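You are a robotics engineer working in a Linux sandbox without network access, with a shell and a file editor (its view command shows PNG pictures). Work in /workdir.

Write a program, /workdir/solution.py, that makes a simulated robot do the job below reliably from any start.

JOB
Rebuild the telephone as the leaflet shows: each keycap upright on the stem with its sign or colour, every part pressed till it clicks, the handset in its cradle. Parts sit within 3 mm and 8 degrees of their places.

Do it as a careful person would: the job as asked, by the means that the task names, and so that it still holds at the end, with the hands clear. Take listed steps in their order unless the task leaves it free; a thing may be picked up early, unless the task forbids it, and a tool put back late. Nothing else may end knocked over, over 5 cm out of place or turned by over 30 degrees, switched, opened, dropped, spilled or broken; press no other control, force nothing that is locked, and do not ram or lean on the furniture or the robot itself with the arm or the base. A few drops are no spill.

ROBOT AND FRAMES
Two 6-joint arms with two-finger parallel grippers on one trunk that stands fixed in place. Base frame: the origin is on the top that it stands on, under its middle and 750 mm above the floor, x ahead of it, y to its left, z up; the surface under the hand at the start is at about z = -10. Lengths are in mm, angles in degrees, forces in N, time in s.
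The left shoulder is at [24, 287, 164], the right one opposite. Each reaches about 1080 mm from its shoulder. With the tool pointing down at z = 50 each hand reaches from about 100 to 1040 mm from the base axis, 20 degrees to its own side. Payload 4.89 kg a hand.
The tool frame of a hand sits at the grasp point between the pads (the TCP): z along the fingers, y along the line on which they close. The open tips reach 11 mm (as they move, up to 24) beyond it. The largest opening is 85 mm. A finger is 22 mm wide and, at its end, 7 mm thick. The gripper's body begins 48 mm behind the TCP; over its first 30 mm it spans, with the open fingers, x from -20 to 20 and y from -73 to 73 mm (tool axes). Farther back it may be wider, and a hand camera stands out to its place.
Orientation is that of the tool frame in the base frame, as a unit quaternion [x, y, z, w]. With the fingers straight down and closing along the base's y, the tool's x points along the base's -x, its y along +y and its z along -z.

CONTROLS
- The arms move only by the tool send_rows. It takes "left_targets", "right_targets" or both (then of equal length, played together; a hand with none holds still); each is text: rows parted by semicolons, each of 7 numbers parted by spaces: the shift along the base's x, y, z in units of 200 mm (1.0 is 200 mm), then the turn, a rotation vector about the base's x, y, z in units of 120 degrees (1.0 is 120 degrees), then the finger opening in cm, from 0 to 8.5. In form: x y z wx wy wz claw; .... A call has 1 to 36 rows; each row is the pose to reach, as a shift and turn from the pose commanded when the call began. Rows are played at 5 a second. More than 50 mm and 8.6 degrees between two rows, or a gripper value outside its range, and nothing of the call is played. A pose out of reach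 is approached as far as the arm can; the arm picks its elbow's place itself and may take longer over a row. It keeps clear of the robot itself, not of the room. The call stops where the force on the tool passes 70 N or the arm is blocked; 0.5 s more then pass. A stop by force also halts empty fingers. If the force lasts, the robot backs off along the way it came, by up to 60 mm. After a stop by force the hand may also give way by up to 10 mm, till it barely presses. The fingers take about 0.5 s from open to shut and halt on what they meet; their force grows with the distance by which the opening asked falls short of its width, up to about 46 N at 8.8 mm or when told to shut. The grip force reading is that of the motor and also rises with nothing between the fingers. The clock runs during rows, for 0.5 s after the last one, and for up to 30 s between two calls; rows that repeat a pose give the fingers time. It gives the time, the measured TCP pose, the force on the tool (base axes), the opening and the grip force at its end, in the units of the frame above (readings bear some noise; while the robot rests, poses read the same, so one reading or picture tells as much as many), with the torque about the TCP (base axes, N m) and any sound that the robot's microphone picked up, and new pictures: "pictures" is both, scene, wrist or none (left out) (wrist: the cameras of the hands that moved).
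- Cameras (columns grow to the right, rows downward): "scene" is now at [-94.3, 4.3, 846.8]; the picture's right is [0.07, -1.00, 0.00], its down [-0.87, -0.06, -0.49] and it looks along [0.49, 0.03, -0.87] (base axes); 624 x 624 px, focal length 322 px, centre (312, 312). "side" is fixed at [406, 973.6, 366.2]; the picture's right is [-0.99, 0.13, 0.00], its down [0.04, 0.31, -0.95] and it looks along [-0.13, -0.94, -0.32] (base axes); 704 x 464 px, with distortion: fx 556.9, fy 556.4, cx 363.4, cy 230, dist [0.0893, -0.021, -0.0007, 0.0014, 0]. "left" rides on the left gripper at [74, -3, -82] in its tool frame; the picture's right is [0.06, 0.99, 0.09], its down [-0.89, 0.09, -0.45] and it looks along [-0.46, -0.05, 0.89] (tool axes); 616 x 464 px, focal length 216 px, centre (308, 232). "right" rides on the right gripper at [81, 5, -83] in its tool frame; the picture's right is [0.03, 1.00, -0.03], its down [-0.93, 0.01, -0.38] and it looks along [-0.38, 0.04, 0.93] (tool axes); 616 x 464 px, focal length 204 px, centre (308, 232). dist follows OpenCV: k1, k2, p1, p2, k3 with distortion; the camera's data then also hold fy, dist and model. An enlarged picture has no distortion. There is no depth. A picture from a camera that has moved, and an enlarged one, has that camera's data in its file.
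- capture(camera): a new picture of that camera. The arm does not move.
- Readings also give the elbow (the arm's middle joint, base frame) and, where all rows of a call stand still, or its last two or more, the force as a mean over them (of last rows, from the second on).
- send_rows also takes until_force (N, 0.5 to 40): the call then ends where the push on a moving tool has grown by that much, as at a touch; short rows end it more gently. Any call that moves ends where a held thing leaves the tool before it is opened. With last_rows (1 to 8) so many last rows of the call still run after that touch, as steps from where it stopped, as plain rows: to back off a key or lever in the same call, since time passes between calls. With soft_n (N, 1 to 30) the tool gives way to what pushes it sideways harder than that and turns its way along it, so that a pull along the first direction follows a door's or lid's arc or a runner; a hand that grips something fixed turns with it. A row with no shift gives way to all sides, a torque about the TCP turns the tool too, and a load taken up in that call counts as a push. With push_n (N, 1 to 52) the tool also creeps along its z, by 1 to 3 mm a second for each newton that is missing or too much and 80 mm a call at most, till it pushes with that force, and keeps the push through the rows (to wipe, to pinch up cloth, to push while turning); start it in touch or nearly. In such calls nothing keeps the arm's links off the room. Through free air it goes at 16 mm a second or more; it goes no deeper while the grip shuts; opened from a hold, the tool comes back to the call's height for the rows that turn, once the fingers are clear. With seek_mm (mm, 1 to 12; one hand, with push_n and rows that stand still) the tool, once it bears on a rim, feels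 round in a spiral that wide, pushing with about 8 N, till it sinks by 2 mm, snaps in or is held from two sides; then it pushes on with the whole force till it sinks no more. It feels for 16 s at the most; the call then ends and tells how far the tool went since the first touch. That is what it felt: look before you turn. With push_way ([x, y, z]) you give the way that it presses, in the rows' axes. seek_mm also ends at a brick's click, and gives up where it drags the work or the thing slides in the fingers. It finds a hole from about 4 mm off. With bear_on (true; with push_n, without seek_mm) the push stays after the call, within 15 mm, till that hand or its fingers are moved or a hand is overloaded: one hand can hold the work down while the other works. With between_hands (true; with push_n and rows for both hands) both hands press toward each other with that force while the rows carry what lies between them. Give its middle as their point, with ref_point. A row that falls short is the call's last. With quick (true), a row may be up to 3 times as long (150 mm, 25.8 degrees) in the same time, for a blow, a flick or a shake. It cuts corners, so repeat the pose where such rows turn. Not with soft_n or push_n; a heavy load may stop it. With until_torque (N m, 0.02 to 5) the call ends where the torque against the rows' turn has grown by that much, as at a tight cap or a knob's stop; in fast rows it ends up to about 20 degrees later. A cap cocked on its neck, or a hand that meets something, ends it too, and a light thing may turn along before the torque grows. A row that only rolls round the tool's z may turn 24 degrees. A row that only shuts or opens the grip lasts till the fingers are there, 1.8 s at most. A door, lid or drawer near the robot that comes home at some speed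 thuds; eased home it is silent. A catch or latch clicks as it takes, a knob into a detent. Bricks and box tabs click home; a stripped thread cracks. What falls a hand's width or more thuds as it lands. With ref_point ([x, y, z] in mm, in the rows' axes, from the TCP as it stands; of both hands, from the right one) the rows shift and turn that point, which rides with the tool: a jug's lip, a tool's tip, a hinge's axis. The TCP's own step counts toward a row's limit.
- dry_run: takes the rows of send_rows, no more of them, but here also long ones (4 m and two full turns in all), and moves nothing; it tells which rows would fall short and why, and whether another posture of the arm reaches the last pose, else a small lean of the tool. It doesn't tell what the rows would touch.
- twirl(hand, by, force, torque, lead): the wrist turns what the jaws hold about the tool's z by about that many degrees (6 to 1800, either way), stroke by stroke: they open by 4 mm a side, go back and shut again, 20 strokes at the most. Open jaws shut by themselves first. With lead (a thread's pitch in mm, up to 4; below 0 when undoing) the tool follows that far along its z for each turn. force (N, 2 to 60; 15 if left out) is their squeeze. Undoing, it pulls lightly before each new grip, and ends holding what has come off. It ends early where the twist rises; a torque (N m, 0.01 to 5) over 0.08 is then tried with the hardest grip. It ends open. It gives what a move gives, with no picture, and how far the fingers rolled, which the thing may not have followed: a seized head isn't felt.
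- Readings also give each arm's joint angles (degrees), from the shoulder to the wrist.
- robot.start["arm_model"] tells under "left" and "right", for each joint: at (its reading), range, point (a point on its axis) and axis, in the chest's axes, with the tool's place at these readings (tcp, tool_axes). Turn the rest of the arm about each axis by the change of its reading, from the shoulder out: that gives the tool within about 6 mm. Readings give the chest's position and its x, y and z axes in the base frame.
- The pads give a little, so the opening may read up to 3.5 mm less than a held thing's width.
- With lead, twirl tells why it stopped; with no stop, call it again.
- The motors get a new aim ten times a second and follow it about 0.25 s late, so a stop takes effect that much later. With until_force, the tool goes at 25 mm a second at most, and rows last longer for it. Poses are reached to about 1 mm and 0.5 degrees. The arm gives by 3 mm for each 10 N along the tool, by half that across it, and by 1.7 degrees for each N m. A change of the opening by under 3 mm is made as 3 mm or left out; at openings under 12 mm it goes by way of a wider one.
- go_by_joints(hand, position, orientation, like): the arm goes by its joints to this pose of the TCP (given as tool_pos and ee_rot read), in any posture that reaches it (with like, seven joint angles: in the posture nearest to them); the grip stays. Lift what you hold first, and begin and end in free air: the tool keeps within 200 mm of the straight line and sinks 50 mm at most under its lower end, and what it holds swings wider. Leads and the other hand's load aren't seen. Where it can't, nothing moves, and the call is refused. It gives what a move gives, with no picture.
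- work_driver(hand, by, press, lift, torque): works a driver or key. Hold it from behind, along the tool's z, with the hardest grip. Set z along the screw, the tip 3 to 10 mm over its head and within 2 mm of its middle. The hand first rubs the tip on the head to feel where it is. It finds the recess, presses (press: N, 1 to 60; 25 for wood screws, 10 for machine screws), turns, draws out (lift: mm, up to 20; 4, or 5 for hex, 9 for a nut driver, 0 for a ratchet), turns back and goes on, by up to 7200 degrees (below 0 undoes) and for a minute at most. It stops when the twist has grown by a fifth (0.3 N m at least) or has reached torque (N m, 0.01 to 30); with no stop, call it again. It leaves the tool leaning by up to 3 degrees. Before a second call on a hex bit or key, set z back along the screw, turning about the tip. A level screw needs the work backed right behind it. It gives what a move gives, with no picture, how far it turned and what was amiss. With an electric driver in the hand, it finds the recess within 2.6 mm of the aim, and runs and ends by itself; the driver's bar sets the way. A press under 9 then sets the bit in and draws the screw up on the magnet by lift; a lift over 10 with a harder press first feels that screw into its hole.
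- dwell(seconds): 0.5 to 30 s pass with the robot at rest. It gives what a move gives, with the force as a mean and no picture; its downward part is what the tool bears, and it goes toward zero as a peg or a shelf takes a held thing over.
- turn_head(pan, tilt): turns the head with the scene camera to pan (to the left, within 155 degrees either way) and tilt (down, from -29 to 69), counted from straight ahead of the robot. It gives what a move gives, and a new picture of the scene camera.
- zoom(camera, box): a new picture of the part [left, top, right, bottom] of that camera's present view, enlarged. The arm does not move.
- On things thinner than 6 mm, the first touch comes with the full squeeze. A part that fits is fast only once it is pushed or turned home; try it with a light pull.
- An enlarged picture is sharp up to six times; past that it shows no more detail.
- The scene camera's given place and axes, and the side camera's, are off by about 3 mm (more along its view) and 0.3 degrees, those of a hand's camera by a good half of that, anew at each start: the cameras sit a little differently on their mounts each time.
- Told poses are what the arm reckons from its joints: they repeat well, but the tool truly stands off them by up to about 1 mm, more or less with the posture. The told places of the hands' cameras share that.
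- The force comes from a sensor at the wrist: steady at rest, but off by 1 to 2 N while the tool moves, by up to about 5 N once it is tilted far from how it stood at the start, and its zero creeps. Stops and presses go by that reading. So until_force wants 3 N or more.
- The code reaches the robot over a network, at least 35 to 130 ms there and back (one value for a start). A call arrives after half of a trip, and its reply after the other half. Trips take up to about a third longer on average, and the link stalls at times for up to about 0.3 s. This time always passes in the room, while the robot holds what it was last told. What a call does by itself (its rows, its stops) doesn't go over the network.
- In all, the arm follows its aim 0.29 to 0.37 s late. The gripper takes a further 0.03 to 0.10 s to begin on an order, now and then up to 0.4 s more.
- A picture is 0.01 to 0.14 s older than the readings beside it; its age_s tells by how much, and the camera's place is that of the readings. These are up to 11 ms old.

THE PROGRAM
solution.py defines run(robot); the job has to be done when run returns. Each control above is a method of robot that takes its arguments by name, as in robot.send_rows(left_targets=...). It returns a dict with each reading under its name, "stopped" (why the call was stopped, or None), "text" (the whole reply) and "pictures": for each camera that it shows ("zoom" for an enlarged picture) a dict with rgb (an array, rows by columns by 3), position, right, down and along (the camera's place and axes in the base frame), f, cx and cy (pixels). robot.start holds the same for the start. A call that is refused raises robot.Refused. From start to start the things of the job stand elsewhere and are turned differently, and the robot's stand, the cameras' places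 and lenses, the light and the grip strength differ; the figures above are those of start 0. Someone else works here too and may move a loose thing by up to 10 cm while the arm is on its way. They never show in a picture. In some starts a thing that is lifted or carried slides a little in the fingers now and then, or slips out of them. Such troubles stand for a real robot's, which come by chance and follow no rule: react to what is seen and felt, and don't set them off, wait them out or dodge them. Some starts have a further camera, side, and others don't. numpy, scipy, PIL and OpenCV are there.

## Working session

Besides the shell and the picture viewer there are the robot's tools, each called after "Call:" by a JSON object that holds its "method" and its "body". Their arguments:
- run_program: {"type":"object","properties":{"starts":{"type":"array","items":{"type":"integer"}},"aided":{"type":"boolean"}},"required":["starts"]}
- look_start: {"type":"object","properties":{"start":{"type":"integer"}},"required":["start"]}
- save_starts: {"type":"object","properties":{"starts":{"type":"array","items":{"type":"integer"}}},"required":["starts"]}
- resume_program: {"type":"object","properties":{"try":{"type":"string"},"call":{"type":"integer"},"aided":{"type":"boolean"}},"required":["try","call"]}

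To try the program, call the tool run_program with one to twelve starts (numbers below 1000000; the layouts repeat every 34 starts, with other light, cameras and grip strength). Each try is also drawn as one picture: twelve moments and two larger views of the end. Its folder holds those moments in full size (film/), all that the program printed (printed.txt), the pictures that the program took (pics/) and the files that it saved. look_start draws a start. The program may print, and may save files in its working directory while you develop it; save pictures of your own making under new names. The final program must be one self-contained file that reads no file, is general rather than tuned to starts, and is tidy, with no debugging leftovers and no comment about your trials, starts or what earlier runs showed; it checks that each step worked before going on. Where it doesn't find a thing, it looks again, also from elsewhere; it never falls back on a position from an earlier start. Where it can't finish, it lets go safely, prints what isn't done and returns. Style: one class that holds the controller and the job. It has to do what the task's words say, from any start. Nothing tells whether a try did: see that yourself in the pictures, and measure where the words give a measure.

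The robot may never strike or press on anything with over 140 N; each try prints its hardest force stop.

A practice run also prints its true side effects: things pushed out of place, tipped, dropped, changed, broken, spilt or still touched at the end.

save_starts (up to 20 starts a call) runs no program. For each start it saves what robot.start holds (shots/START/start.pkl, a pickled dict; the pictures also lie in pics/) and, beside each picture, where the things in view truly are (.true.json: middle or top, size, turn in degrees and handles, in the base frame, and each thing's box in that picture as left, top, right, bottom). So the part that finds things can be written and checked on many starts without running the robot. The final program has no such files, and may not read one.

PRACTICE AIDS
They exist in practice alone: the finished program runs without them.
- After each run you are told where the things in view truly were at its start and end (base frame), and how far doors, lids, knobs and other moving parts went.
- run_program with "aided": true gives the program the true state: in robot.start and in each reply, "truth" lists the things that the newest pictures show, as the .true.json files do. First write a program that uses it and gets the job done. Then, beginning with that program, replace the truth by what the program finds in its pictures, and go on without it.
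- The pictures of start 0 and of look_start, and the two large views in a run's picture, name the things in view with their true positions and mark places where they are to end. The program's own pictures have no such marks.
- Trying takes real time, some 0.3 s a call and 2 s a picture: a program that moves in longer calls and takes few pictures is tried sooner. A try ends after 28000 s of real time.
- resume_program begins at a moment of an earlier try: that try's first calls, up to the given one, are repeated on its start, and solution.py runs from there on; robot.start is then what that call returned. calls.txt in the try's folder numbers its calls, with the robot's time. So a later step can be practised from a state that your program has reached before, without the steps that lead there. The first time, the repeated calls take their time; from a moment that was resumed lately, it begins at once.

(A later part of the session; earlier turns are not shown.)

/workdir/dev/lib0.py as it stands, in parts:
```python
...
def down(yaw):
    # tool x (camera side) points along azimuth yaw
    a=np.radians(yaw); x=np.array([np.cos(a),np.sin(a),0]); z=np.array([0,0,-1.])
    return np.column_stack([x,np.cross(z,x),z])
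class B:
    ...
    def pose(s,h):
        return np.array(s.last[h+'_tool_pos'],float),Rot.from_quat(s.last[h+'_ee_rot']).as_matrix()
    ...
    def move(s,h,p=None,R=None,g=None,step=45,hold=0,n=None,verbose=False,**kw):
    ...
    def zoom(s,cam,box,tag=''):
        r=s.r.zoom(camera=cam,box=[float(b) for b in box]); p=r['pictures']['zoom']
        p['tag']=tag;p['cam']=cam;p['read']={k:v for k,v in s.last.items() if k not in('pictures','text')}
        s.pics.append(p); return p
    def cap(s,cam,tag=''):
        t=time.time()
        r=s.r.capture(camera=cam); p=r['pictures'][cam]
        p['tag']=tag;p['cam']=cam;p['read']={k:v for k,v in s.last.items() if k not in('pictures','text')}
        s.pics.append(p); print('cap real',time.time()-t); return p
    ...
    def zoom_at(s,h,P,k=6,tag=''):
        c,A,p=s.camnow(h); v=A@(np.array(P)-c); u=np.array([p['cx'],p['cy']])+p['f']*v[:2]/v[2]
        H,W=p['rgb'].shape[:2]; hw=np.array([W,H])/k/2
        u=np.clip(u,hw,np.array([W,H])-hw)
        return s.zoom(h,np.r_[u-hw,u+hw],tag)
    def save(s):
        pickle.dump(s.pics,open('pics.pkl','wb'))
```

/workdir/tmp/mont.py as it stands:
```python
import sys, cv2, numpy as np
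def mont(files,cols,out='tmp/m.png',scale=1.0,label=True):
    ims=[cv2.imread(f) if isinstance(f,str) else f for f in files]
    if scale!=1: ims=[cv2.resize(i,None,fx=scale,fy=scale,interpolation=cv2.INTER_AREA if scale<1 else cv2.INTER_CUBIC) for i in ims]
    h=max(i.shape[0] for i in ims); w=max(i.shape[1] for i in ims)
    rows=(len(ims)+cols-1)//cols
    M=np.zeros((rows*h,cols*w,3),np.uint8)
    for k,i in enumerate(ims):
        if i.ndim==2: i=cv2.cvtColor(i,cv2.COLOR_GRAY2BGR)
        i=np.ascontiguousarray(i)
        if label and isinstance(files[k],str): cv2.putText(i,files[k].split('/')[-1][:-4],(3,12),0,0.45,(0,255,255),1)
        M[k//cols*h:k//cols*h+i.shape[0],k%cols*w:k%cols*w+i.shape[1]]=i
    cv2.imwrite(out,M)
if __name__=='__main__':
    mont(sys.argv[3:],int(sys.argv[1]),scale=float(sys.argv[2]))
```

View /workdir/tmp/m.png

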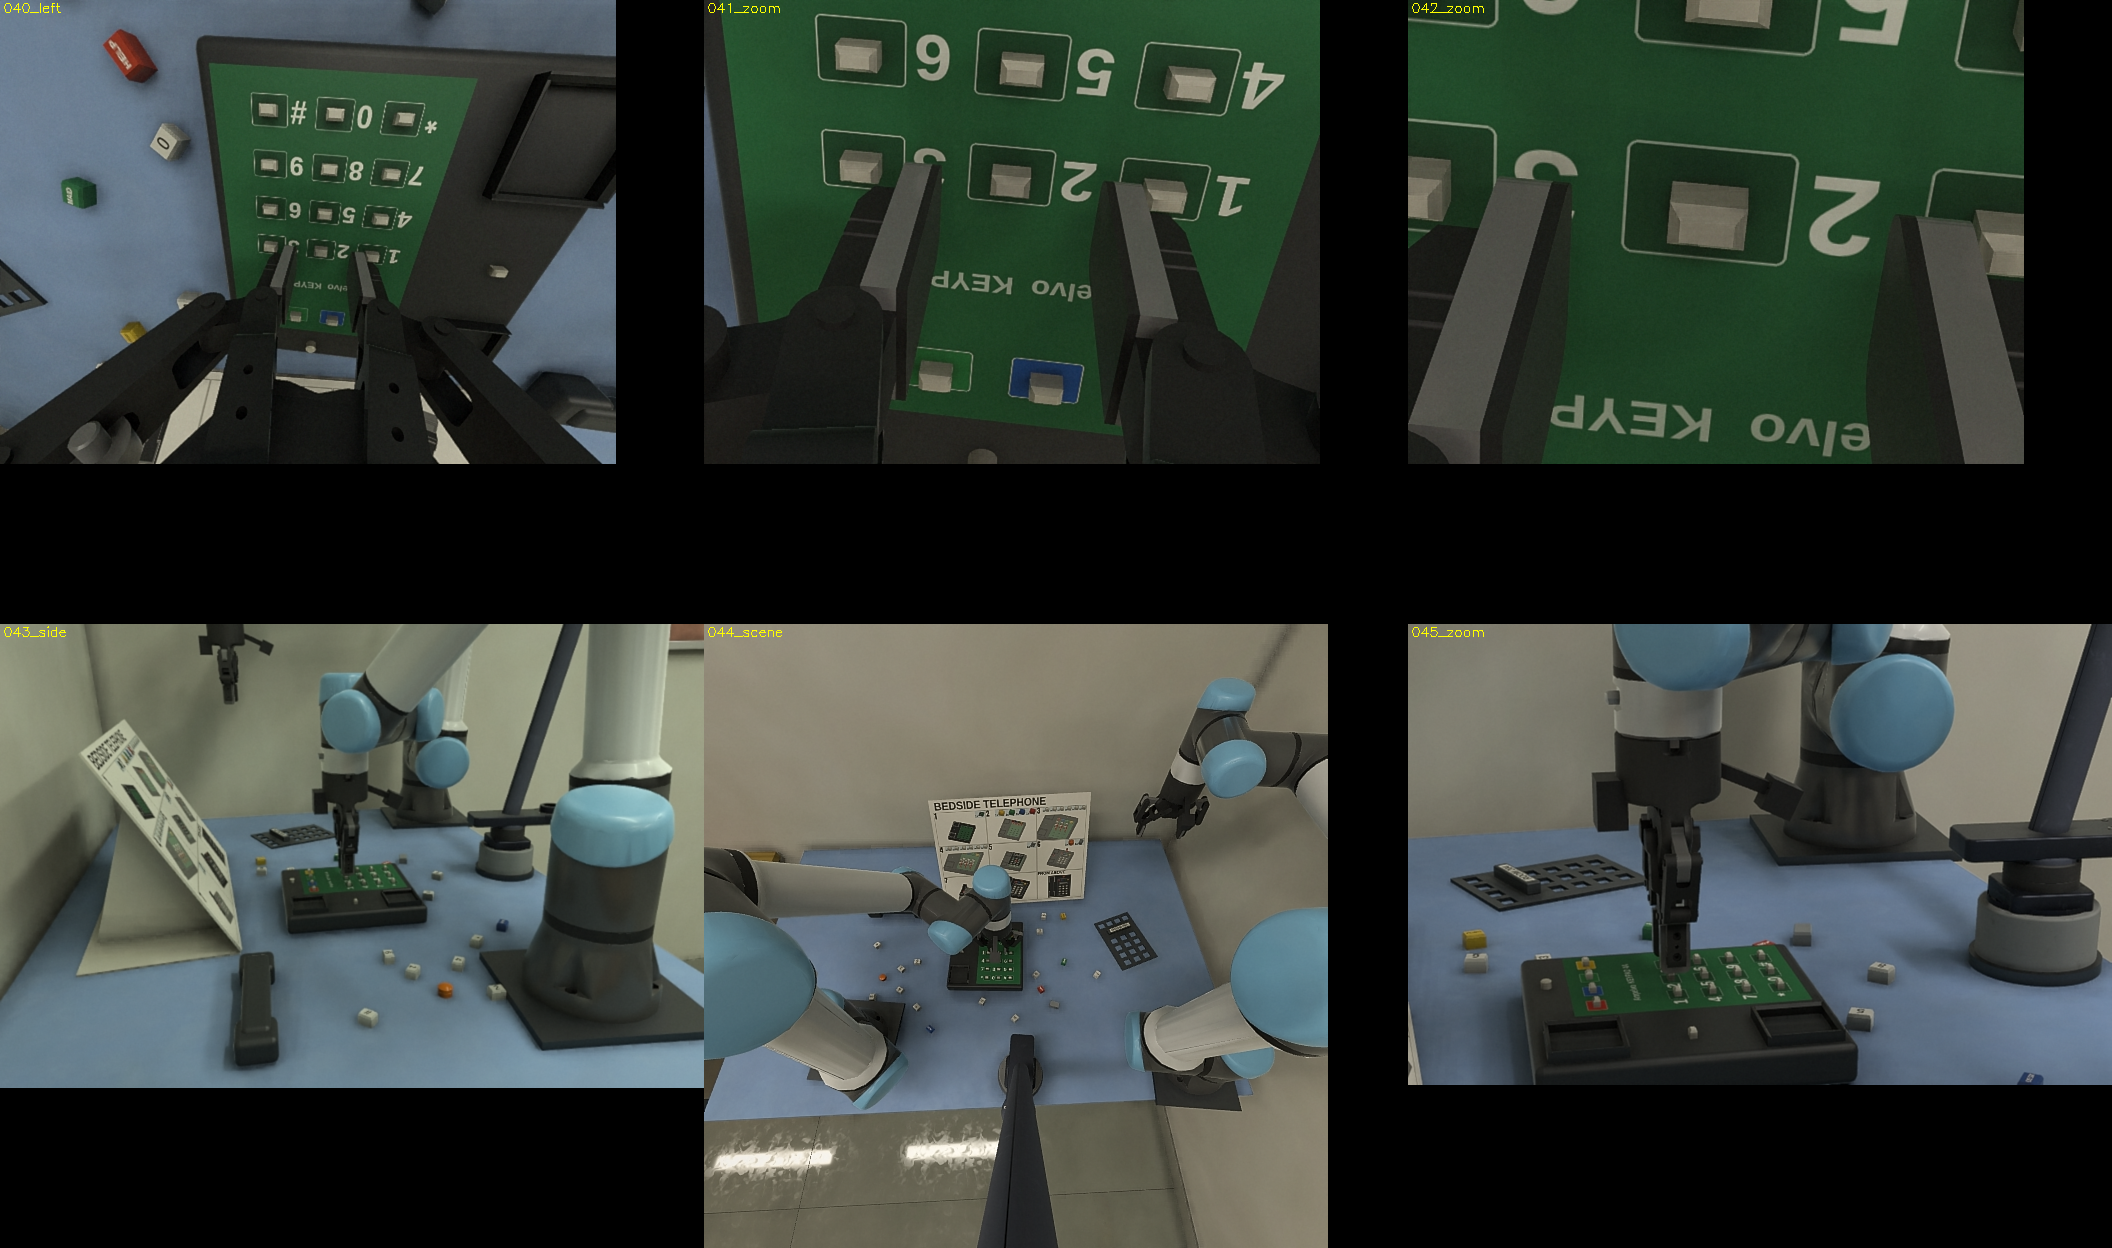

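```bash
cd /workdir && cat > dev/geo.py <<'EOF'
import numpy as np, cv2, pickle
from scipy.spatial.transform import Rotation as Rot
from scipy.optimize import least_squares
def KA(p):
    K=np.array([[p['f'],0,p['cx']-0.5],[0,p['f'],p['cy']-0.5],[0,0,1]])
    A=np.array([p['right'],p['down'],p['along']]); u,_,v=np.linalg.svd(A)
    return K,u@v,np.array(p['position'],float)
def proj(K,A,c,P):
    v=(np.atleast_2d(P)-c)@A.T@K.T; return v[:,:2]/v[:,2:]
def back(K,A,c,uv,z):
    uv=np.atleast_2d(uv); d=np.c_[uv,np.ones(len(uv))]@np.linalg.inv(K).T@A
    return c+d*((z-c[2])/d[:,2:])
def rz(a): 
    return Rot.from_euler('z',a,degrees=True).as_matrix()
def ortho(img,K,A,c,x0,x1,y0,y1,z,res):
    # object frame: x right, y up
    S=np.array([[1/res,0,x0],[0,-1/res,y1],[0,0,z]]); S[:,2]-=c
    return cv2.warpPerspective(img,K@A@S,(int((x1-x0)*res)+1,int((y1-y0)*res)+1),flags=cv2.INTER_CUBIC|cv2.WARP_INVERSE_MAP)
def grid(im,x0,x1,y0,y1,res,step=10):
    im=im.copy()
    for x in np.arange(np.ceil(x0/step)*step,x1,step):
        u=int(round((x-x0)*res)); im[::4,u]=(255,255,0); cv2.putText(im,'%g'%x,(u+1,10),0,0.35,(255,255,0))
    for y in np.arange(np.ceil(y0/step)*step,y1,step):
        v=int(round((y1-y)*res)); im[v,::4]=(255,255,0); cv2.putText(im,'%g'%y,(0,v-1),0,0.35,(255,255,0))
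    return im
EOF
cat > tmp/a.py <<'EOF'
import sys; sys.path.insert(0,'dev')
from geo import *
P=[p for p in pickle.load(open('runs/003_start0/pics.pkl','rb')) if p['tag']=='base']
R=rz(-87); o=np.array([316,115,-10.])
for z in np.arange(27,35,1.):
    ims=[]
    for p in P:
        K,A,c=KA(p); ims.append(ortho(p['rgb'],K,A@R,(c-o)@R,-20,90,-60,60,z,2).astype(float))
    print(z,np.std(ims,0).mean())
K,A,c=KA(P[7])
im=ortho(P[7]['rgb'],K,A@R,(c-o)@R,-70,112,-112,112,30,6)
cv2.imwrite('tmp/m.png',grid(im,-70,112,-112,112,6)[...,::-1])
EOF
python tmp/a.py
```

```text
27.0 15.648493067173987
28.0 15.47326615295121
29.0 15.609572796384995
30.0 15.72500348143807
31.0 15.824589388234742
32.0 16.05521739732165
33.0 16.41901170676099
34.0 16.6939138293784
```

View /workdir/tmp/m.png

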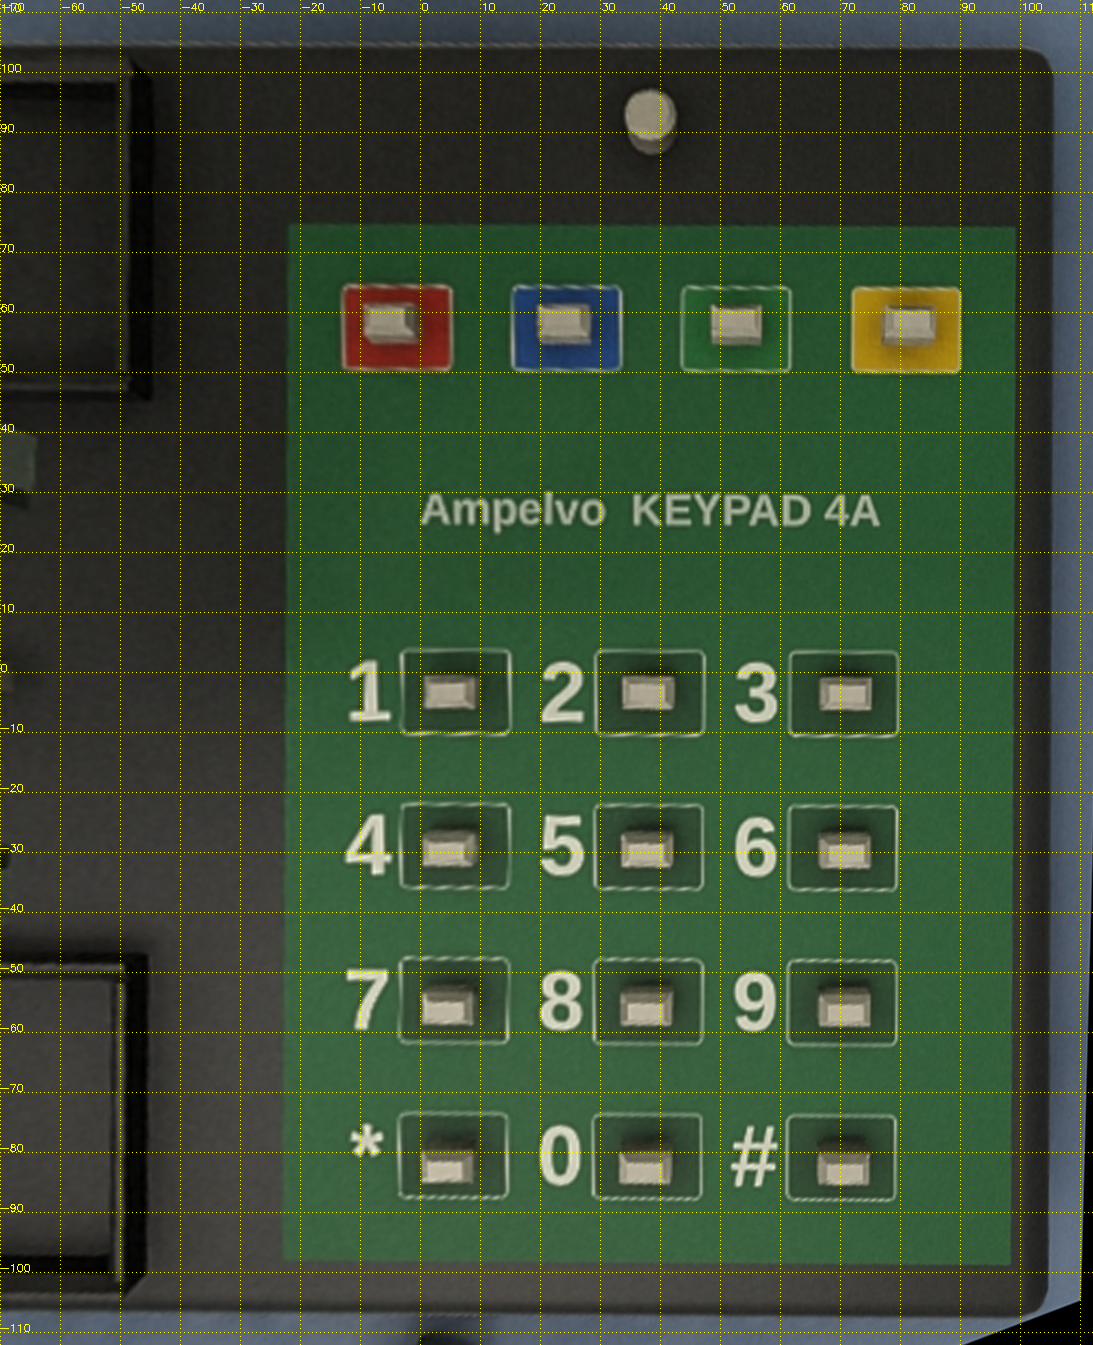

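```bash
cd /workdir && cat > tmp/a.py <<'EOF'
import sys; sys.path.insert(0,'dev')
from geo import *
from scipy.ndimage import map_coordinates, gaussian_filter1d
np.set_printoptions(precision=3,suppress=True,linewidth=160)
P=[p for p in pickle.load(open('runs/003_start0/pics.pkl','rb')) if p['tag']=='base']
R=rz(-87.3); o=np.array([316,115,-10.])+R@[38,-3.5,29]
def model(m):
    b,c,d,w,h,x0,x1,y0,y1,cx=m
    pts=[];nrm=[];kind=[]
    cs=[((i-1)*33,-j*b) for j in range(4) for i in range(3)]+[((i-1.5)*c+cx,d) for i in range(4)]
    for x,y in cs:
        for sg in(-1,1):
            for t in np.linspace(-6,6,7): pts.append((x+t,y+sg*h/2,0));nrm.append((0,sg,0));kind.append(0)
            for t in np.linspace(-4,4,5): pts.append((x+sg*w/2,y+t,0));nrm.append((sg,0,0));kind.append(0)
    for t in np.linspace(-55,55,40):
        pts+= [(t,y0,0),(t,y1,0)];nrm+=[(0,-1,0),(0,1,0)];kind+=[1,1]
    for t in np.linspace(-90,70,50):
        pts+= [(x0,t,0),(x1,t,0)];nrm+=[(-1,0,0),(1,0,0)];kind+=[1,1]
    return np.array(pts),np.array(nrm,float),np.array(kind)
m=np.array([26,29,62,18,14,-62,62,-97,79,0.])
cams=[]
for p in P:
    K,A,c=KA(p); cams.append([K,A@R,(c-o)@R])
for it,rng in enumerate((14,6,3,2,2)):
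    pts,nrm,kind=model(m); obs=[]
    for p,(K,A,c) in zip(P,cams):
        im=p['rgb'].astype(float)
        u=proj(K,A,c,pts); t=proj(K,A,c,pts+np.cross([0,0,1],nrm))-u; t/=np.linalg.norm(t,axis=1)[:,None]
        n=np.c_[-t[:,1],t[:,0]]; n*=np.sign(((proj(K,A,c,pts+nrm)-u)*n).sum(1))[:,None]
        ss=np.arange(-rng-4,rng+4.01,0.25)
        q=u[:,None]+n[:,None]*ss[None,:,None]
        pr=np.stack([sum(map_coordinates(im[...,k],[q[...,1]+t[:,1:]*e,q[...,0]+t[:,:1]*e],order=1) for e in(-2,-1,0,1,2))/5 for k in range(3)],-1)
        ridge=-gaussian_filter1d(pr.min(-1),3,axis=1,order=2)*16
        edge=-gaussian_filter1d(pr[...,1]-pr[...,0],3,axis=1,order=1)*4
        sc=np.where(kind[:,None]==0,ridge,edge)[:,16:-16]; k=sc.argmax(1); kk=np.clip(k,1,sc.shape[1]-2); i=np.arange(len(k))
        off=ss[16:-16][kk]+0.25*0.5*(sc[i,kk-1]-sc[i,kk+1])/(sc[i,kk-1]-2*sc[i,kk]+sc[i,kk+1]-1e-9)
        ok=(k==kk)&(sc.max(1)>5)&(u>8).all(1)&(u<[608,456]).all(1)
        if it==0: ok&=kind==1
        obs.append((ok,u+n*off[:,None],n))
    def upd(x):
        return [[K,Rot.from_rotvec(d[:3]).as_matrix()@A,c+d[3:]] for (K,A,c),d in zip(cams,x[10:].reshape(-1,6))]
    def res(x):
        pts=model(m+x[:10])[0]
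        return np.concatenate([((proj(*cm,pts)-q)*n).sum(1)[ok] for cm,(ok,q,n) in zip(upd(x),obs)]+[x[:10]*(100 if it==0 else 0.01)])
    s=least_squares(res,np.zeros(10+6*len(P)),loss='soft_l1',f_scale=0.3,x_scale='jac')
    m=m+s.x[:10]; cams=upd(s.x); print(it,m,np.median(abs(s.fun)),len(s.fun))
# hand-eye
def res(x):
    out=[]
    Rb=R@Rot.from_rotvec(x[3:6]).as_matrix(); ob=o+x[:3]; s=1+x[6]
    for p,(K,A2,c2) in zip(P,cams):
        _,A,c=KA(p); At=Rot.from_rotvec(x[10:13]).as_matrix()@A; ct=c+A.T@x[7:10]
        for Q in ([-50,-80,0],[50,-80,0],[50,70,0],[-50,70,0]):
            Q=np.array(Q); out.append(ct+At.T@(A2@(Q-c2)*s)-(ob+Rb@Q*s))
    return np.r_[np.ravel(out),x[7:10]*0.1]
s=least_squares(res,np.zeros(13),x_scale='jac'); x=s.x
print(o+x[:3],np.degrees(x[3:6]),1+x[6],x[7:10],np.degrees(x[10:])); print(s.fun[:-3].reshape(-1,4,3).mean(1)); print(s.fun[:-3].reshape(-1,4,3).std(1))
pickle.dump(cams,open('tmp/cams3.pkl','wb'))
for p in P:
    K,A,c=KA(p); r=p['read']; Q=Rot.from_quat(r['left_ee_rot']).as_matrix(); print((c-r['left_tool_pos'])@Q,A@(c-r['left_tool_pos']),Rot.from_matrix(A@Q).as_rotvec(degrees=True))
EOF
python tmp/a.py
```

```text
0 [ 26.     29.     62.     18.     14.    -61.925  61.78  -97.003  79.003  -0.   ] 0.06394582173964908 1447
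1 [ 26.282  28.893  61.927  18.382  14.219 -61.999  61.904 -96.896  79.595  -0.003] 0.07921976126478249 4733
2 [ 26.284  28.894  61.935  18.377  14.23  -62.     61.899 -96.887  79.6    -0.007] 0.07620415282004442 4730
3 [ 26.285  28.895  61.933  18.376  14.231 -61.999  61.899 -96.884  79.599  -0.007] 0.07634422375020945 4729
4 [ 26.285  28.895  61.933  18.376  14.231 -61.999  61.899 -96.884  79.599  -0.007] 0.07629860860849248 4729
[316.276  78.112  23.049] [-0.043 -0.05   0.136] 0.9685609951786027 [-1.489  1.499 -0.169] [0.103 0.014 0.136]
[[ 0.089  0.013  0.055]
 [-0.023 -0.092  0.031]
 [ 0.074  0.208 -0.125]
 [-0.098 -0.133  0.085]
 [-0.066  0.147  0.042]
 [ 0.178 -0.078 -0.039]
 [-0.122 -0.083 -0.049]
 [-0.06   0.087  0.013]
 [ 0.029 -0.07  -0.014]]
[[0.003 0.005 0.022]
 [0.013 0.019 0.043]
 [0.001 0.001 0.035]
 [0.002 0.003 0.027]
 [0.011 0.017 0.035]
 [0.002 0.003 0.019]
 [0.    0.001 0.045]
 [0.011 0.016 0.01 ]
 [0.015 0.023 0.05 ]]
[ 74.1  -2.1 -81.7] [  -5.257  -29.334 -106.217] [ 17.637  24.176 -83.944]
[ 74.096  -2.126 -81.578] [  -5.293  -29.276 -106.135] [ 17.672  24.234 -83.925]
[ 74.338  -2.159 -81.597] [  -5.036  -29.539 -106.259] [ 17.756  24.093 -83.895]
[ 74.226  -1.973 -81.815] [  -4.994  -29.265 -106.422] [ 17.779  24.131 -84.001]
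[ 74.51   -2.358 -81.786] [  -5.31   -29.547 -106.513] [ 17.795  24.126 -83.969]
[ 74.163  -1.963 -81.548] [  -5.21   -29.377 -106.132] [ 17.638  24.239 -83.978]
[ 74.55   -1.977 -81.432] [  -5.125  -29.669 -106.237] [ 17.724  24.24  -83.991]
[ 74.085  -1.854 -81.713] [  -5.007  -29.314 -106.229] [ 17.635  24.16  -83.957]
[ 74.395  -1.814 -81.654] [  -4.987  -29.737 -106.283] [ 17.609  24.092 -84.069]
```

```bash
cd /workdir && cat > dev/e2.py <<'EOF'
def run(robot):
    b=B(robot); h='left'
    T={t['name'].split()[0]:t for t in robot.start['truth']}
    b.move(h,[316,80,200],g=32)
    for name in ('zero','help','three','five'):
        k=T[name]; c=np.array(k['centre']); az=(k['yaw']+90-70)%180+70
        b.move(h,c+[0,0,110],down(az))
        b.move(h,c+[0,0,65],hold=1)
        b.zoom_at(h,c,6,tag='key '+name)
        b.move(h,c+[0,0,110])
    for a in (az-60,az-120,az-180,az-240,az-120,az):
        b.move(h,c+[0,0,85],down(a),hold=1)
        b.zoom_at(h,c,6,tag='key '+name)
    b.move(h,[c[0],c[1],20])
    b.move(h,[c[0],c[1],5],step=1,until_force=4)
    z0=b.pose(h)[0][2]
    b.move(h,[c[0],c[1],z0+4.5],down(az),hold=1)
    b.zoom_at(h,c,6,tag='before')
    b.move(h,g=0,hold=2)
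    b.zoom_at(h,c,6,tag='grip')
    b.move(h,[c[0],c[1],110])
    b.zoom_at(h,b.pose(h)[0]-[0,0,20],6,tag='held')
    yaw=-87.16; s=np.array([316.28,78.11,0])+Rot.from_euler('z',yaw,degrees=True).apply([0,-25.5,0])
    b.move(h,s+[0,0,110],down(yaw+270))
    zs=z0+4.5+33
    b.move(h,s+[0,0,zs+20],hold=1)
    b.zoom_at(h,b.pose(h)[0]-[0,0,30],4,tag='above')
    b.zoom_at(h,b.pose(h)[0]-[0,0,30],2,tag='above')
    b.move(h,s+[0,0,zs+8],hold=1)
    for dz in np.arange(7,-9,-1.):
        r=b.move(h,s+[0,0,zs+dz],hold=1)
        if 'click' in r['text']: print(r['text'])
        if r['left_wrist_force'][2]>35: break
    b.zoom_at(h,b.pose(h)[0]-[0,0,20],6,tag='seated')
    b.move(h,s+[0,0,zs],hold=1)
    b.move(h,g=24,hold=1)
    b.move(h,s+[0,0,zs+40],hold=1)
    b.zoom_at(h,s+[0,0,30],6,tag='done')
    b.zoom('side',[310,220,420,300])
    # underside of another
    k=T['zero']; c=np.array(k['centre']); az=(k['yaw']+90-70)%180+70
    b.move(h,c+[0,0,110],down(az),g=32)
    b.move(h,[c[0],c[1],z0+4.5]); b.move(h,g=0,hold=1); b.move(h,[c[0],c[1],150])
    b.move(h,[300,0,300],down(90))
    b.move(h,[300,-60,330],Rot.from_euler('x',-85,degrees=True).as_matrix()@down(90))
    p,R=b.pose(h); K=p+R[:,2]*25
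    b.move('right',[300,-330,270],down(90))
    b.move('right',[300,-250,250],down(-60+360)) if False else None
    b.move('right',[300,-200,270],Rot.from_euler('x',70,degrees=True).as_matrix()@down(90))
    b.cap('right')
    b.zoom_at('right',K,6,tag='under')
    b.save()
EOF
sed -i 's/and k not in(.truth.,)})/and k not in("truth",) and "allow" not in k and "mean" not in k})/' dev/lib0.py
cat dev/lib0.py dev/e2.py > solution.py
```

```text
(no output)
```

Call:
{"method": "run_program", "body": {"starts": [0], "aided": true}}

```text
start 0: the program ran to its end; ended at 90 s after 74 calls; force stops 0; side effects: tel zero is still touched; picture: runs/004_start0/film.png
truly, at the start (base frame, mm): telephone base middle [316.0, 115.0, 10.0], turned -87.0 degrees; washed handset middle [453.0, 411.0, 7.0], turned -177.0 degrees; one keycap middle [259.0, 357.0, -3.0], turned 57.0 degrees; two keycap middle [171.0, 416.0, -3.0], turned -175.0 degrees; three keycap middle [411.0, -35.0, -3.0], turned -83.0 degrees; four keycap middle [196.0, 345.0, -3.0], turned 63.0 degrees; five keycap middle [179.0, 114.0, -3.0], turned -23.0 degrees; six keycap middle [467.0, -46.0, -3.0], turned -5.0 degrees; seven keycap middle [279.0, -202.0, -3.0], turned 145.0 degrees; eight keycap middle [138.0, 22.0, -3.0], turned -39.0 degrees; nine keycap middle [284.0, 315.0, -3.0], turned -89.0 degrees; star keycap middle [151.0, 288.0, -3.0], turned 52.0 degrees; zero keycap middle [267.0, -29.0, -3.0], turned -37.0 degrees; hash keycap middle [330.0, 447.0, -3.0], turned 140.0 degrees; help keycap middle [224.0, -44.0, -3.0], turned -146.0 degrees; reception keycap middle [96.0, 242.0, -3.0], turned -123.0 degrees
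truly, at the end (base frame, mm): telephone base middle [316.0, 115.0, 10.0], turned -87.0 degrees; washed handset middle [453.0, 411.0, 7.0], turned -177.0 degrees; one keycap middle [259.0, 357.0, -3.0], turned 57.0 degrees; two keycap middle [171.0, 416.0, -3.0], turned -175.0 degrees; three keycap middle [411.0, -35.0, -3.0], turned -83.0 degrees; four keycap middle [196.0, 345.0, -3.0], turned 63.0 degrees; five keycap middle [291.0, 77.0, 30.0], turned -87.0 degrees; six keycap middle [467.0, -46.0, -3.0], turned -5.0 degrees; seven keycap middle [279.0, -202.0, -3.0], turned 145.0 degrees; eight keycap middle [138.0, 22.0, -3.0], turned -39.0 degrees; nine keycap middle [284.0, 315.0, -3.0], turned -89.0 degrees; star keycap middle [151.0, 288.0, -3.0], turned 52.0 degrees; zero keycap middle [300.0, -81.0, 328.0], turned 180.0 degrees; hash keycap middle [330.0, 447.0, -3.0], turned 140.0 degrees; help keycap middle [224.0, -44.0, -3.0], turned -146.0 degrees; reception keycap middle [96.0, 242.0, -3.0], turned -123.0 degrees
.0 pos [290.8  76.6  51.1] err [-0.01 -0.25  1.  ] [0.11 0.   0.02] F [-0.1, 0.0, 3.3] w 18.0 45.7 None {}
move left t=61.3 real=1.1 pos [290.9  76.5  51.1] err [ 0.09 -0.35  2.  ] [0.23 0.01 0.02] F [-0.5, 0.9, 5.9] w 18.0 45.9 None {}
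move left t=62.4 real=1.0 pos [290.9  76.5  51.1] err [ 0.09 -0.35  3.  ] [0.23 0.01 0.02] F [-1.4, 1.4, 8.9] w 18.0 45.9 None {}
move left t=63.5 real=1.2 pos [290.9  76.5  51.1] err [ 0.09 -0.35  4.  ] [0.23 0.01 0.02] F [-2.3, 2.1, 11.8] w 18.0 46.0 None {}
move left t=64.6 real=1.0 pos [290.9  76.5  51.1] err [ 0.09 -0.35  5.  ] [0.23 0.01 0.02] F [-2.8, 2.5, 14.4] w 18.0 45.2 None {}
move left t=65.7 real=1.1 pos [290.9  76.5  51. ] err [ 0.09 -0.35  5.9 ] [0.23 0.01 0.02] F [-3.6, 3.0, 17.3] w 18.0 45.8 None {}
move left t=66.8 real=1.0 pos [290.9  76.5  51. ] err [ 0.09 -0.35  6.9 ] [0.23 0.01 0.02] F [-4.2, 3.4, 20.1] w 18.0 45.1 None {}
move left t=67.9 real=1.0 pos [290.9  76.5  50.9] err [ 0.09 -0.35  7.8 ] [0.23 0.01 0.02] F [-4.4, 4.1, 22.7] w 18.0 45.9 None {}
move left t=69.0 real=1.0 pos [290.9  76.6  51.2] err [ 0.09 -0.25  0.1 ] [0.23 0.12 0.02] F [-0.4, 0.3, 1.3] w 18.0 45.8 None {}
move left t=70.3 real=0.7 pos [290.9  76.5  51.2] err [ 0.09 -0.35  0.1 ] [0.23 0.12 0.02] F [-0.1, -0.1, 0.4] w 24.0 0.1 None {}
move left t=71.4 real=0.5 pos [290.6  76.7  91. ] err [-0.21 -0.15 -0.1 ] [0.11 0.   0.02] F [-0.2, -0.1, -0.5] w 24.0 0.0 None {}
move left t=73.4 real=0.8 pos [267.2 -28.8 106.5] err [ 0.2  0.2 -0.5] [-0.15  0.31 -0.02] F [-0.3, 0.7, -0.3] w 32.1 0.1 None {}
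move left t=74.5 real=0.6 pos [266.5 -28.5  18.2] err [-0.5  0.5  0.1] [ 0.1   0.05 -0.02] F [0.0, 0.2, 0.4] w 32.1 0.1 None {}
move left t=75.8 real=0.9 pos [266.4 -28.5  18.2] err [-0.6  0.5  0.1] [ 0.1   0.05 -0.02] F [-0.2, 0.0, 0.7] w 18.0 45.7 None {}
move left t=77.1 real=1.1 pos [267.1 -28.7 149.5] err [ 0.1  0.3 -0.5] [ 0.1   0.05 -0.02] F [-0.2, 0.3, -0.7] w 18.0 45.7 None {}
move left t=81.4 real=4.0 pos [2.999e+02 2.000e-01 3.002e+02] err [-0.1  0.2  0.2] [-0.   -0.16 -0.16] F [-0.3, 0.1, -0.6] w 18.0 45.8 None {}
move left t=84.4 real=2.9 pos [299.6 -60.1 330.3] err [-0.4 -0.1  0.3] [ 0.04  0.   -0.11] F [-2.3, 2.0, 3.4] w 18.0 45.8 None {}
move right t=87.3 real=2.4 pos [ 299.7 -330.5  270. ] err [-0.3 -0.5  0. ] [ 0.    0.16 -0.16] F [0.7, -0.3, -0.3] w 85.2 0.1 None {}
move right t=89.8 real=2.0 pos [ 300.1 -200.3  269.9] err [ 0.1 -0.3 -0.1] [-0.33 -0.05  0.07] F [2.7, 1.4, -1.8] w 85.2 0.0 None {}
cap real 0.5297856330871582
```

```bash
cd /workdir && sed -n 20,65p runs/004_start0/printed.txt | grep -v "^right_\|^chest\|^head" | cut -c1-220; python tmp/mont.py 5 0.6 $(ls runs/004_start0/pics/*.png | sed -n 5,30p)
```

```text
move left t=39.5 real=0.5 pos [179.4 114.5  19.9] err [ 0.4  0.5 -0.1] [ 0.1   0.06 -0.  ] F [-0.4, 0.0, 0.5] w 32.1 0.1 None {}
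move left t=41.8 real=1.4 pos [179.  114.   13.6] err [0.  0.  8.6] [ 0.06 -0.1  -0.  ] F [-0.2, 0.4, 0.4] w 32.1 0.1 stopped in row 9 (left hand): the force on the tool changed by as much as was asked; the commanded pos
move left t=42.9 real=0.6 pos [178.9 113.7  18. ] err [-0.1 -0.3 -0.1] [ 0.06 -0.1  -0.  ] F [-0.3, 0.0, 0.1] w 32.4 0.0 None {}
move left t=44.4 real=1.1 pos [178.8 113.7  18. ] err [-0.2 -0.3 -0.1] [ 0.06 -0.1  -0.  ] F [-0.1, 0.4, -0.1] w 18.0 45.9 None {}
move left t=45.8 real=1.1 pos [179.1 113.8 110.5] err [ 0.1 -0.2  0.5] [ 0.06 -0.1  -0.  ] F [-0.6, 0.4, -0.3] w 18.0 45.9 None {}
move left t=48.1 real=2.1 pos [290.9  76.8 110.2] err [ 0.09 -0.05  0.2 ] [0.23 0.12 0.02] F [-0.8, 0.5, -0.3] w 18.0 45.5 None {}
move left t=49.2 real=0.9 pos [290.5  76.7  71.2] err [-0.31 -0.15  0.1 ] [0.23 0.01 0.02] F [-0.6, 0.1, 0.4] w 18.0 46.2 None {}
move left t=50.4 real=0.9 pos [290.8  76.8  59.2] err [-0.01 -0.05  0.1 ] [0.23 0.12 0.02] F [-0.2, 0.2, 0.5] w 18.0 46.0 None {}
move left t=51.5 real=0.8 pos [290.9  76.7  58.3] err [ 0.09 -0.15  0.2 ] [0.23 0.12 0.02] F [-0.3, 0.2, 0.5] w 18.0 45.8 None {}
move left t=52.6 real=0.9 pos [290.6  76.7  57.3] err [-0.21 -0.15  0.2 ] [0.23 0.12 0.02] F [-0.1, 0.4, 0.2] w 18.0 45.6 None {}
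move left t=53.7 real=0.8 pos [290.7  76.6  55.9] err [-0.11 -0.25 -0.2 ] [0.23 0.12 0.02] F [0.0, 0.2, 0.4] w 18.0 45.7 None {}
move left t=54.8 real=0.9 pos [290.5  76.9  55.1] err [-0.31  0.05  0.  ] [0.23 0.12 0.02] F [-0.3, 0.5, 0.4] w 18.0 45.7 None {}
move left t=55.9 real=0.9 pos [290.8  76.7  53.9] err [-0.01 -0.15 -0.2 ] [0.23 0.12 0.02] F [-0.6, 0.3, 0.1] w 18.0 45.9 None {}
move left t=57.0 real=0.9 pos [290.9  76.6  53. ] err [ 0.09 -0.25 -0.1 ] [0.23 0.12 0.02] F [-0.3, -0.1, 0.2] w 18.0 46.1 None {}
move left t=58.0 real=1.1 pos [290.7  76.6  51.6] err [-0.11 -0.25 -0.5 ] [0.23 0.12 0.02] F [-0.1, 0.2, 0.1] w 18.0 46.2 None {}
move left t=59.1 real=1.0 pos [290.7  76.6  51.1] err [-0.11 -0.25  0.  ] [0.11 0.   0.02] F [0.1, -0.1, 1.7] w 18.0 45.7 None {}
move left t=60.2 real=1.0 pos [290.8  76.6  51.1] err [-0.01 -0.25  1.  ] [0.11 0.   0.02] F [-0.1, 0.0, 3.3] w 18.0 45.7 None {}
move left t=61.3 real=1.1 pos [290.9  76.5  51.1] err [ 0.09 -0.35  2.  ] [0.23 0.01 0.02] F [-0.5, 0.9, 5.9] w 18.0 45.9 None {}
move left t=62.4 real=1.0 pos [290.9  76.5  51.1] err [ 0.09 -0.35  3.  ] [0.23 0.01 0.02] F [-1.4, 1.4, 8.9] w 18.0 45.9 None {}
move left t=63.5 real=1.2 pos [290.9  76.5  51.1] err [ 0.09 -0.35  4.  ] [0.23 0.01 0.02] F [-2.3, 2.1, 11.8] w 18.0 46.0 None {}
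move left t=64.6 real=1.0 pos [290.9  76.5  51.1] err [ 0.09 -0.35  5.  ] [0.23 0.01 0.02] F [-2.8, 2.5, 14.4] w 18.0 45.2 None {}
move left t=65.7 real=1.1 pos [290.9  76.5  51. ] err [ 0.09 -0.35  5.9 ] [0.23 0.01 0.02] F [-3.6, 3.0, 17.3] w 18.0 45.8 None {}
move left t=66.8 real=1.0 pos [290.9  76.5  51. ] err [ 0.09 -0.35  6.9 ] [0.23 0.01 0.02] F [-4.2, 3.4, 20.1] w 18.0 45.1 None {}
move left t=67.9 real=1.0 pos [290.9  76.5  50.9] err [ 0.09 -0.35  7.8 ] [0.23 0.01 0.02] F [-4.4, 4.1, 22.7] w 18.0 45.9 None {}
move left t=69.0 real=1.0 pos [290.9  76.6  51.2] err [ 0.09 -0.25  0.1 ] [0.23 0.12 0.02] F [-0.4, 0.3, 1.3] w 18.0 45.8 None {}
move left t=70.3 real=0.7 pos [290.9  76.5  51.2] err [ 0.09 -0.35  0.1 ] [0.23 0.12 0.02] F [-0.1, -0.1, 0.4] w 24.0 0.1 None {}
move left t=71.4 real=0.5 pos [290.6  76.7  91. ] err [-0.21 -0.15 -0.1 ] [0.11 0.   0.02] F [-0.2, -0.1, -0.5] w 24.0 0.0 None {}
move left t=73.4 real=0.8 pos [267.2 -28.8 106.5] err [ 0.2  0.2 -0.5] [-0.15  0.31 -0.02] F [-0.3, 0.7, -0.3] w 32.1 0.1 None {}
move left t=74.5 real=0.6 pos [266.5 -28.5  18.2] err [-0.5  0.5  0.1] [ 0.1   0.05 -0.02] F [0.0, 0.2, 0.4] w 32.1 0.1 None {}
move left t=75.8 real=0.9 pos [266.4 -28.5  18.2] err [-0.6  0.5  0.1] [ 0.1   0.05 -0.02] F [-0.2, 0.0, 0.7] w 18.0 45.7 None {}
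move left t=77.1 real=1.1 pos [267.1 -28.7 149.5] err [ 0.1  0.3 -0.5] [ 0.1   0.05 -0.02] F [-0.2, 0.3, -0.7] w 18.0 45.7 None {}
move left t=81.4 real=4.0 pos [2.999e+02 2.000e-01 3.002e+02] err [-0.1  0.2  0.2] [-0.   -0.16 -0.16] F [-0.3, 0.1, -0.6] w 18.0 45.8 None {}
move left t=84.4 real=2.9 pos [299.6 -60.1 330.3] err [-0.4 -0.1  0.3] [ 0.04  0.   -0.11] F [-2.3, 2.0, 3.4] w 18.0 45.8 None {}
move right t=87.3 real=2.4 pos [ 299.7 -330.5  270. ] err [-0.3 -0.5  0. ] [ 0.    0.16 -0.16] F [0.7, -0.3, -0.3] w 85.2 0.1 None {}
move right t=89.8 real=2.0 pos [ 300.1 -200.3  269.9] err [ 0.1 -0.3 -0.1] [-0.33 -0.05  0.07] F [2.7, 1.4, -1.8] w 85.2 0.0 None {}
cap real 0.5297856330871582
```

View /workdir/tmp/m.png

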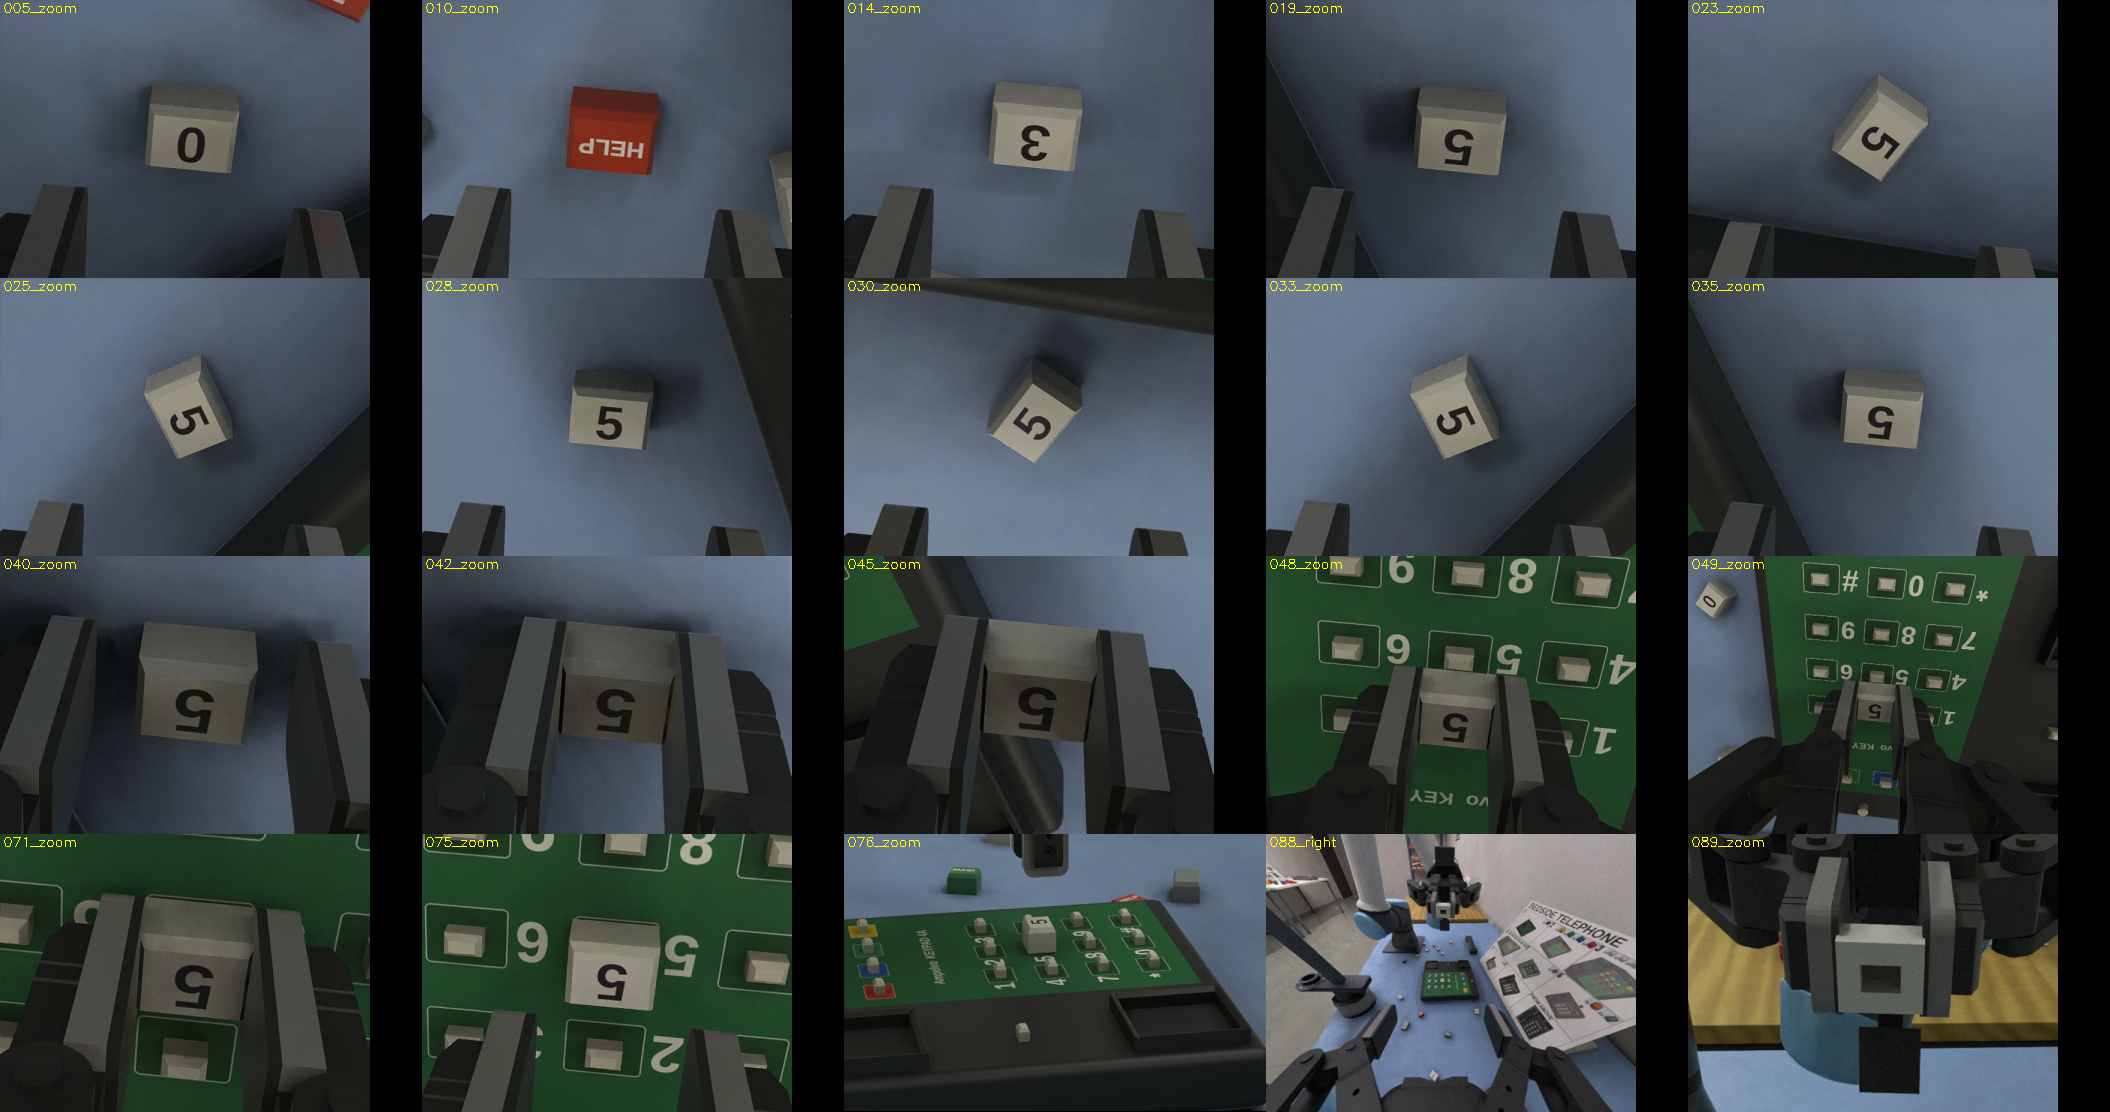

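```bash
cd /workdir && sed -n 36,62p runs/004_start0/calls.txt | tr '\n' ';'; cat > dev/e3.py <<'EOF'
def run(robot):
    b=B(robot); h='left'; b.grip[h]=0
    print(robot.start.keys(), robot.start['pictures'].keys())
    yaw=-87.16; s=np.array([316.28,78.11,0])+Rot.from_euler('z',yaw,degrees=True).apply([0,-25.5,0])
    zs=51.1
    for off in ((1,0),(-1,0),(1.7,0),(-1.7,0),(0,1.5),(0,-1.5),(2.5,0)):
        print('off',off)
        b.move(h,s+[*off,zs+10],down(yaw+270),hold=1)
        r=b.move(h,s+[*off,zs-1],step=2,hold=1)
    b.move(h,s+[0,0,zs+10],hold=1)
    b.move(h,s+[0,0,zs-5],step=2,hold=1)
    for dz in np.arange(-8,-24,-1.):
        r=b.move(h,s+[0,0,zs+dz],hold=1)
        if 'click' in r['text']: print(r['text'])
        if r['left_wrist_force'][2]>52: break
    b.move(h,s+[0,0,zs],hold=1)
    for dz in (1,2,3,4,6,8,10,12): b.move(h,s+[0,0,zs+dz],hold=1)
    b.move(h,s+[0,0,zs+2],hold=1)
    b.move(h,hold=5,push_n=48,verbose=True)
    b.move(h,hold=1)
EOF
cat dev/lib0.py dev/e3.py > solution.py
```

```text
36 45.8 s send_rows;37 45.8 s zoom;38 48.1 s send_rows;39 49.2 s send_rows;40 49.2 s zoom;41 49.3 s zoom;42 50.4 s send_rows;43 51.5 s send_rows;44 52.6 s send_rows;45 53.7 s send_rows;46 54.8 s send_rows;47 55.9 s send_rows;48 57.0 s send_rows;49 58.0 s send_rows;50 59.1 s send_rows;51 60.2 s send_rows;52 61.3 s send_rows;53 62.4 s send_rows;54 63.5 s send_rows;55 64.6 s send_rows;56 65.7 s send_rows;57 66.8 s send_rows;58 67.9 s send_rows;59 67.9 s zoom;60 69.0 s send_rows;61 70.3 s send_rows;62 71.4 s send_rows;
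```

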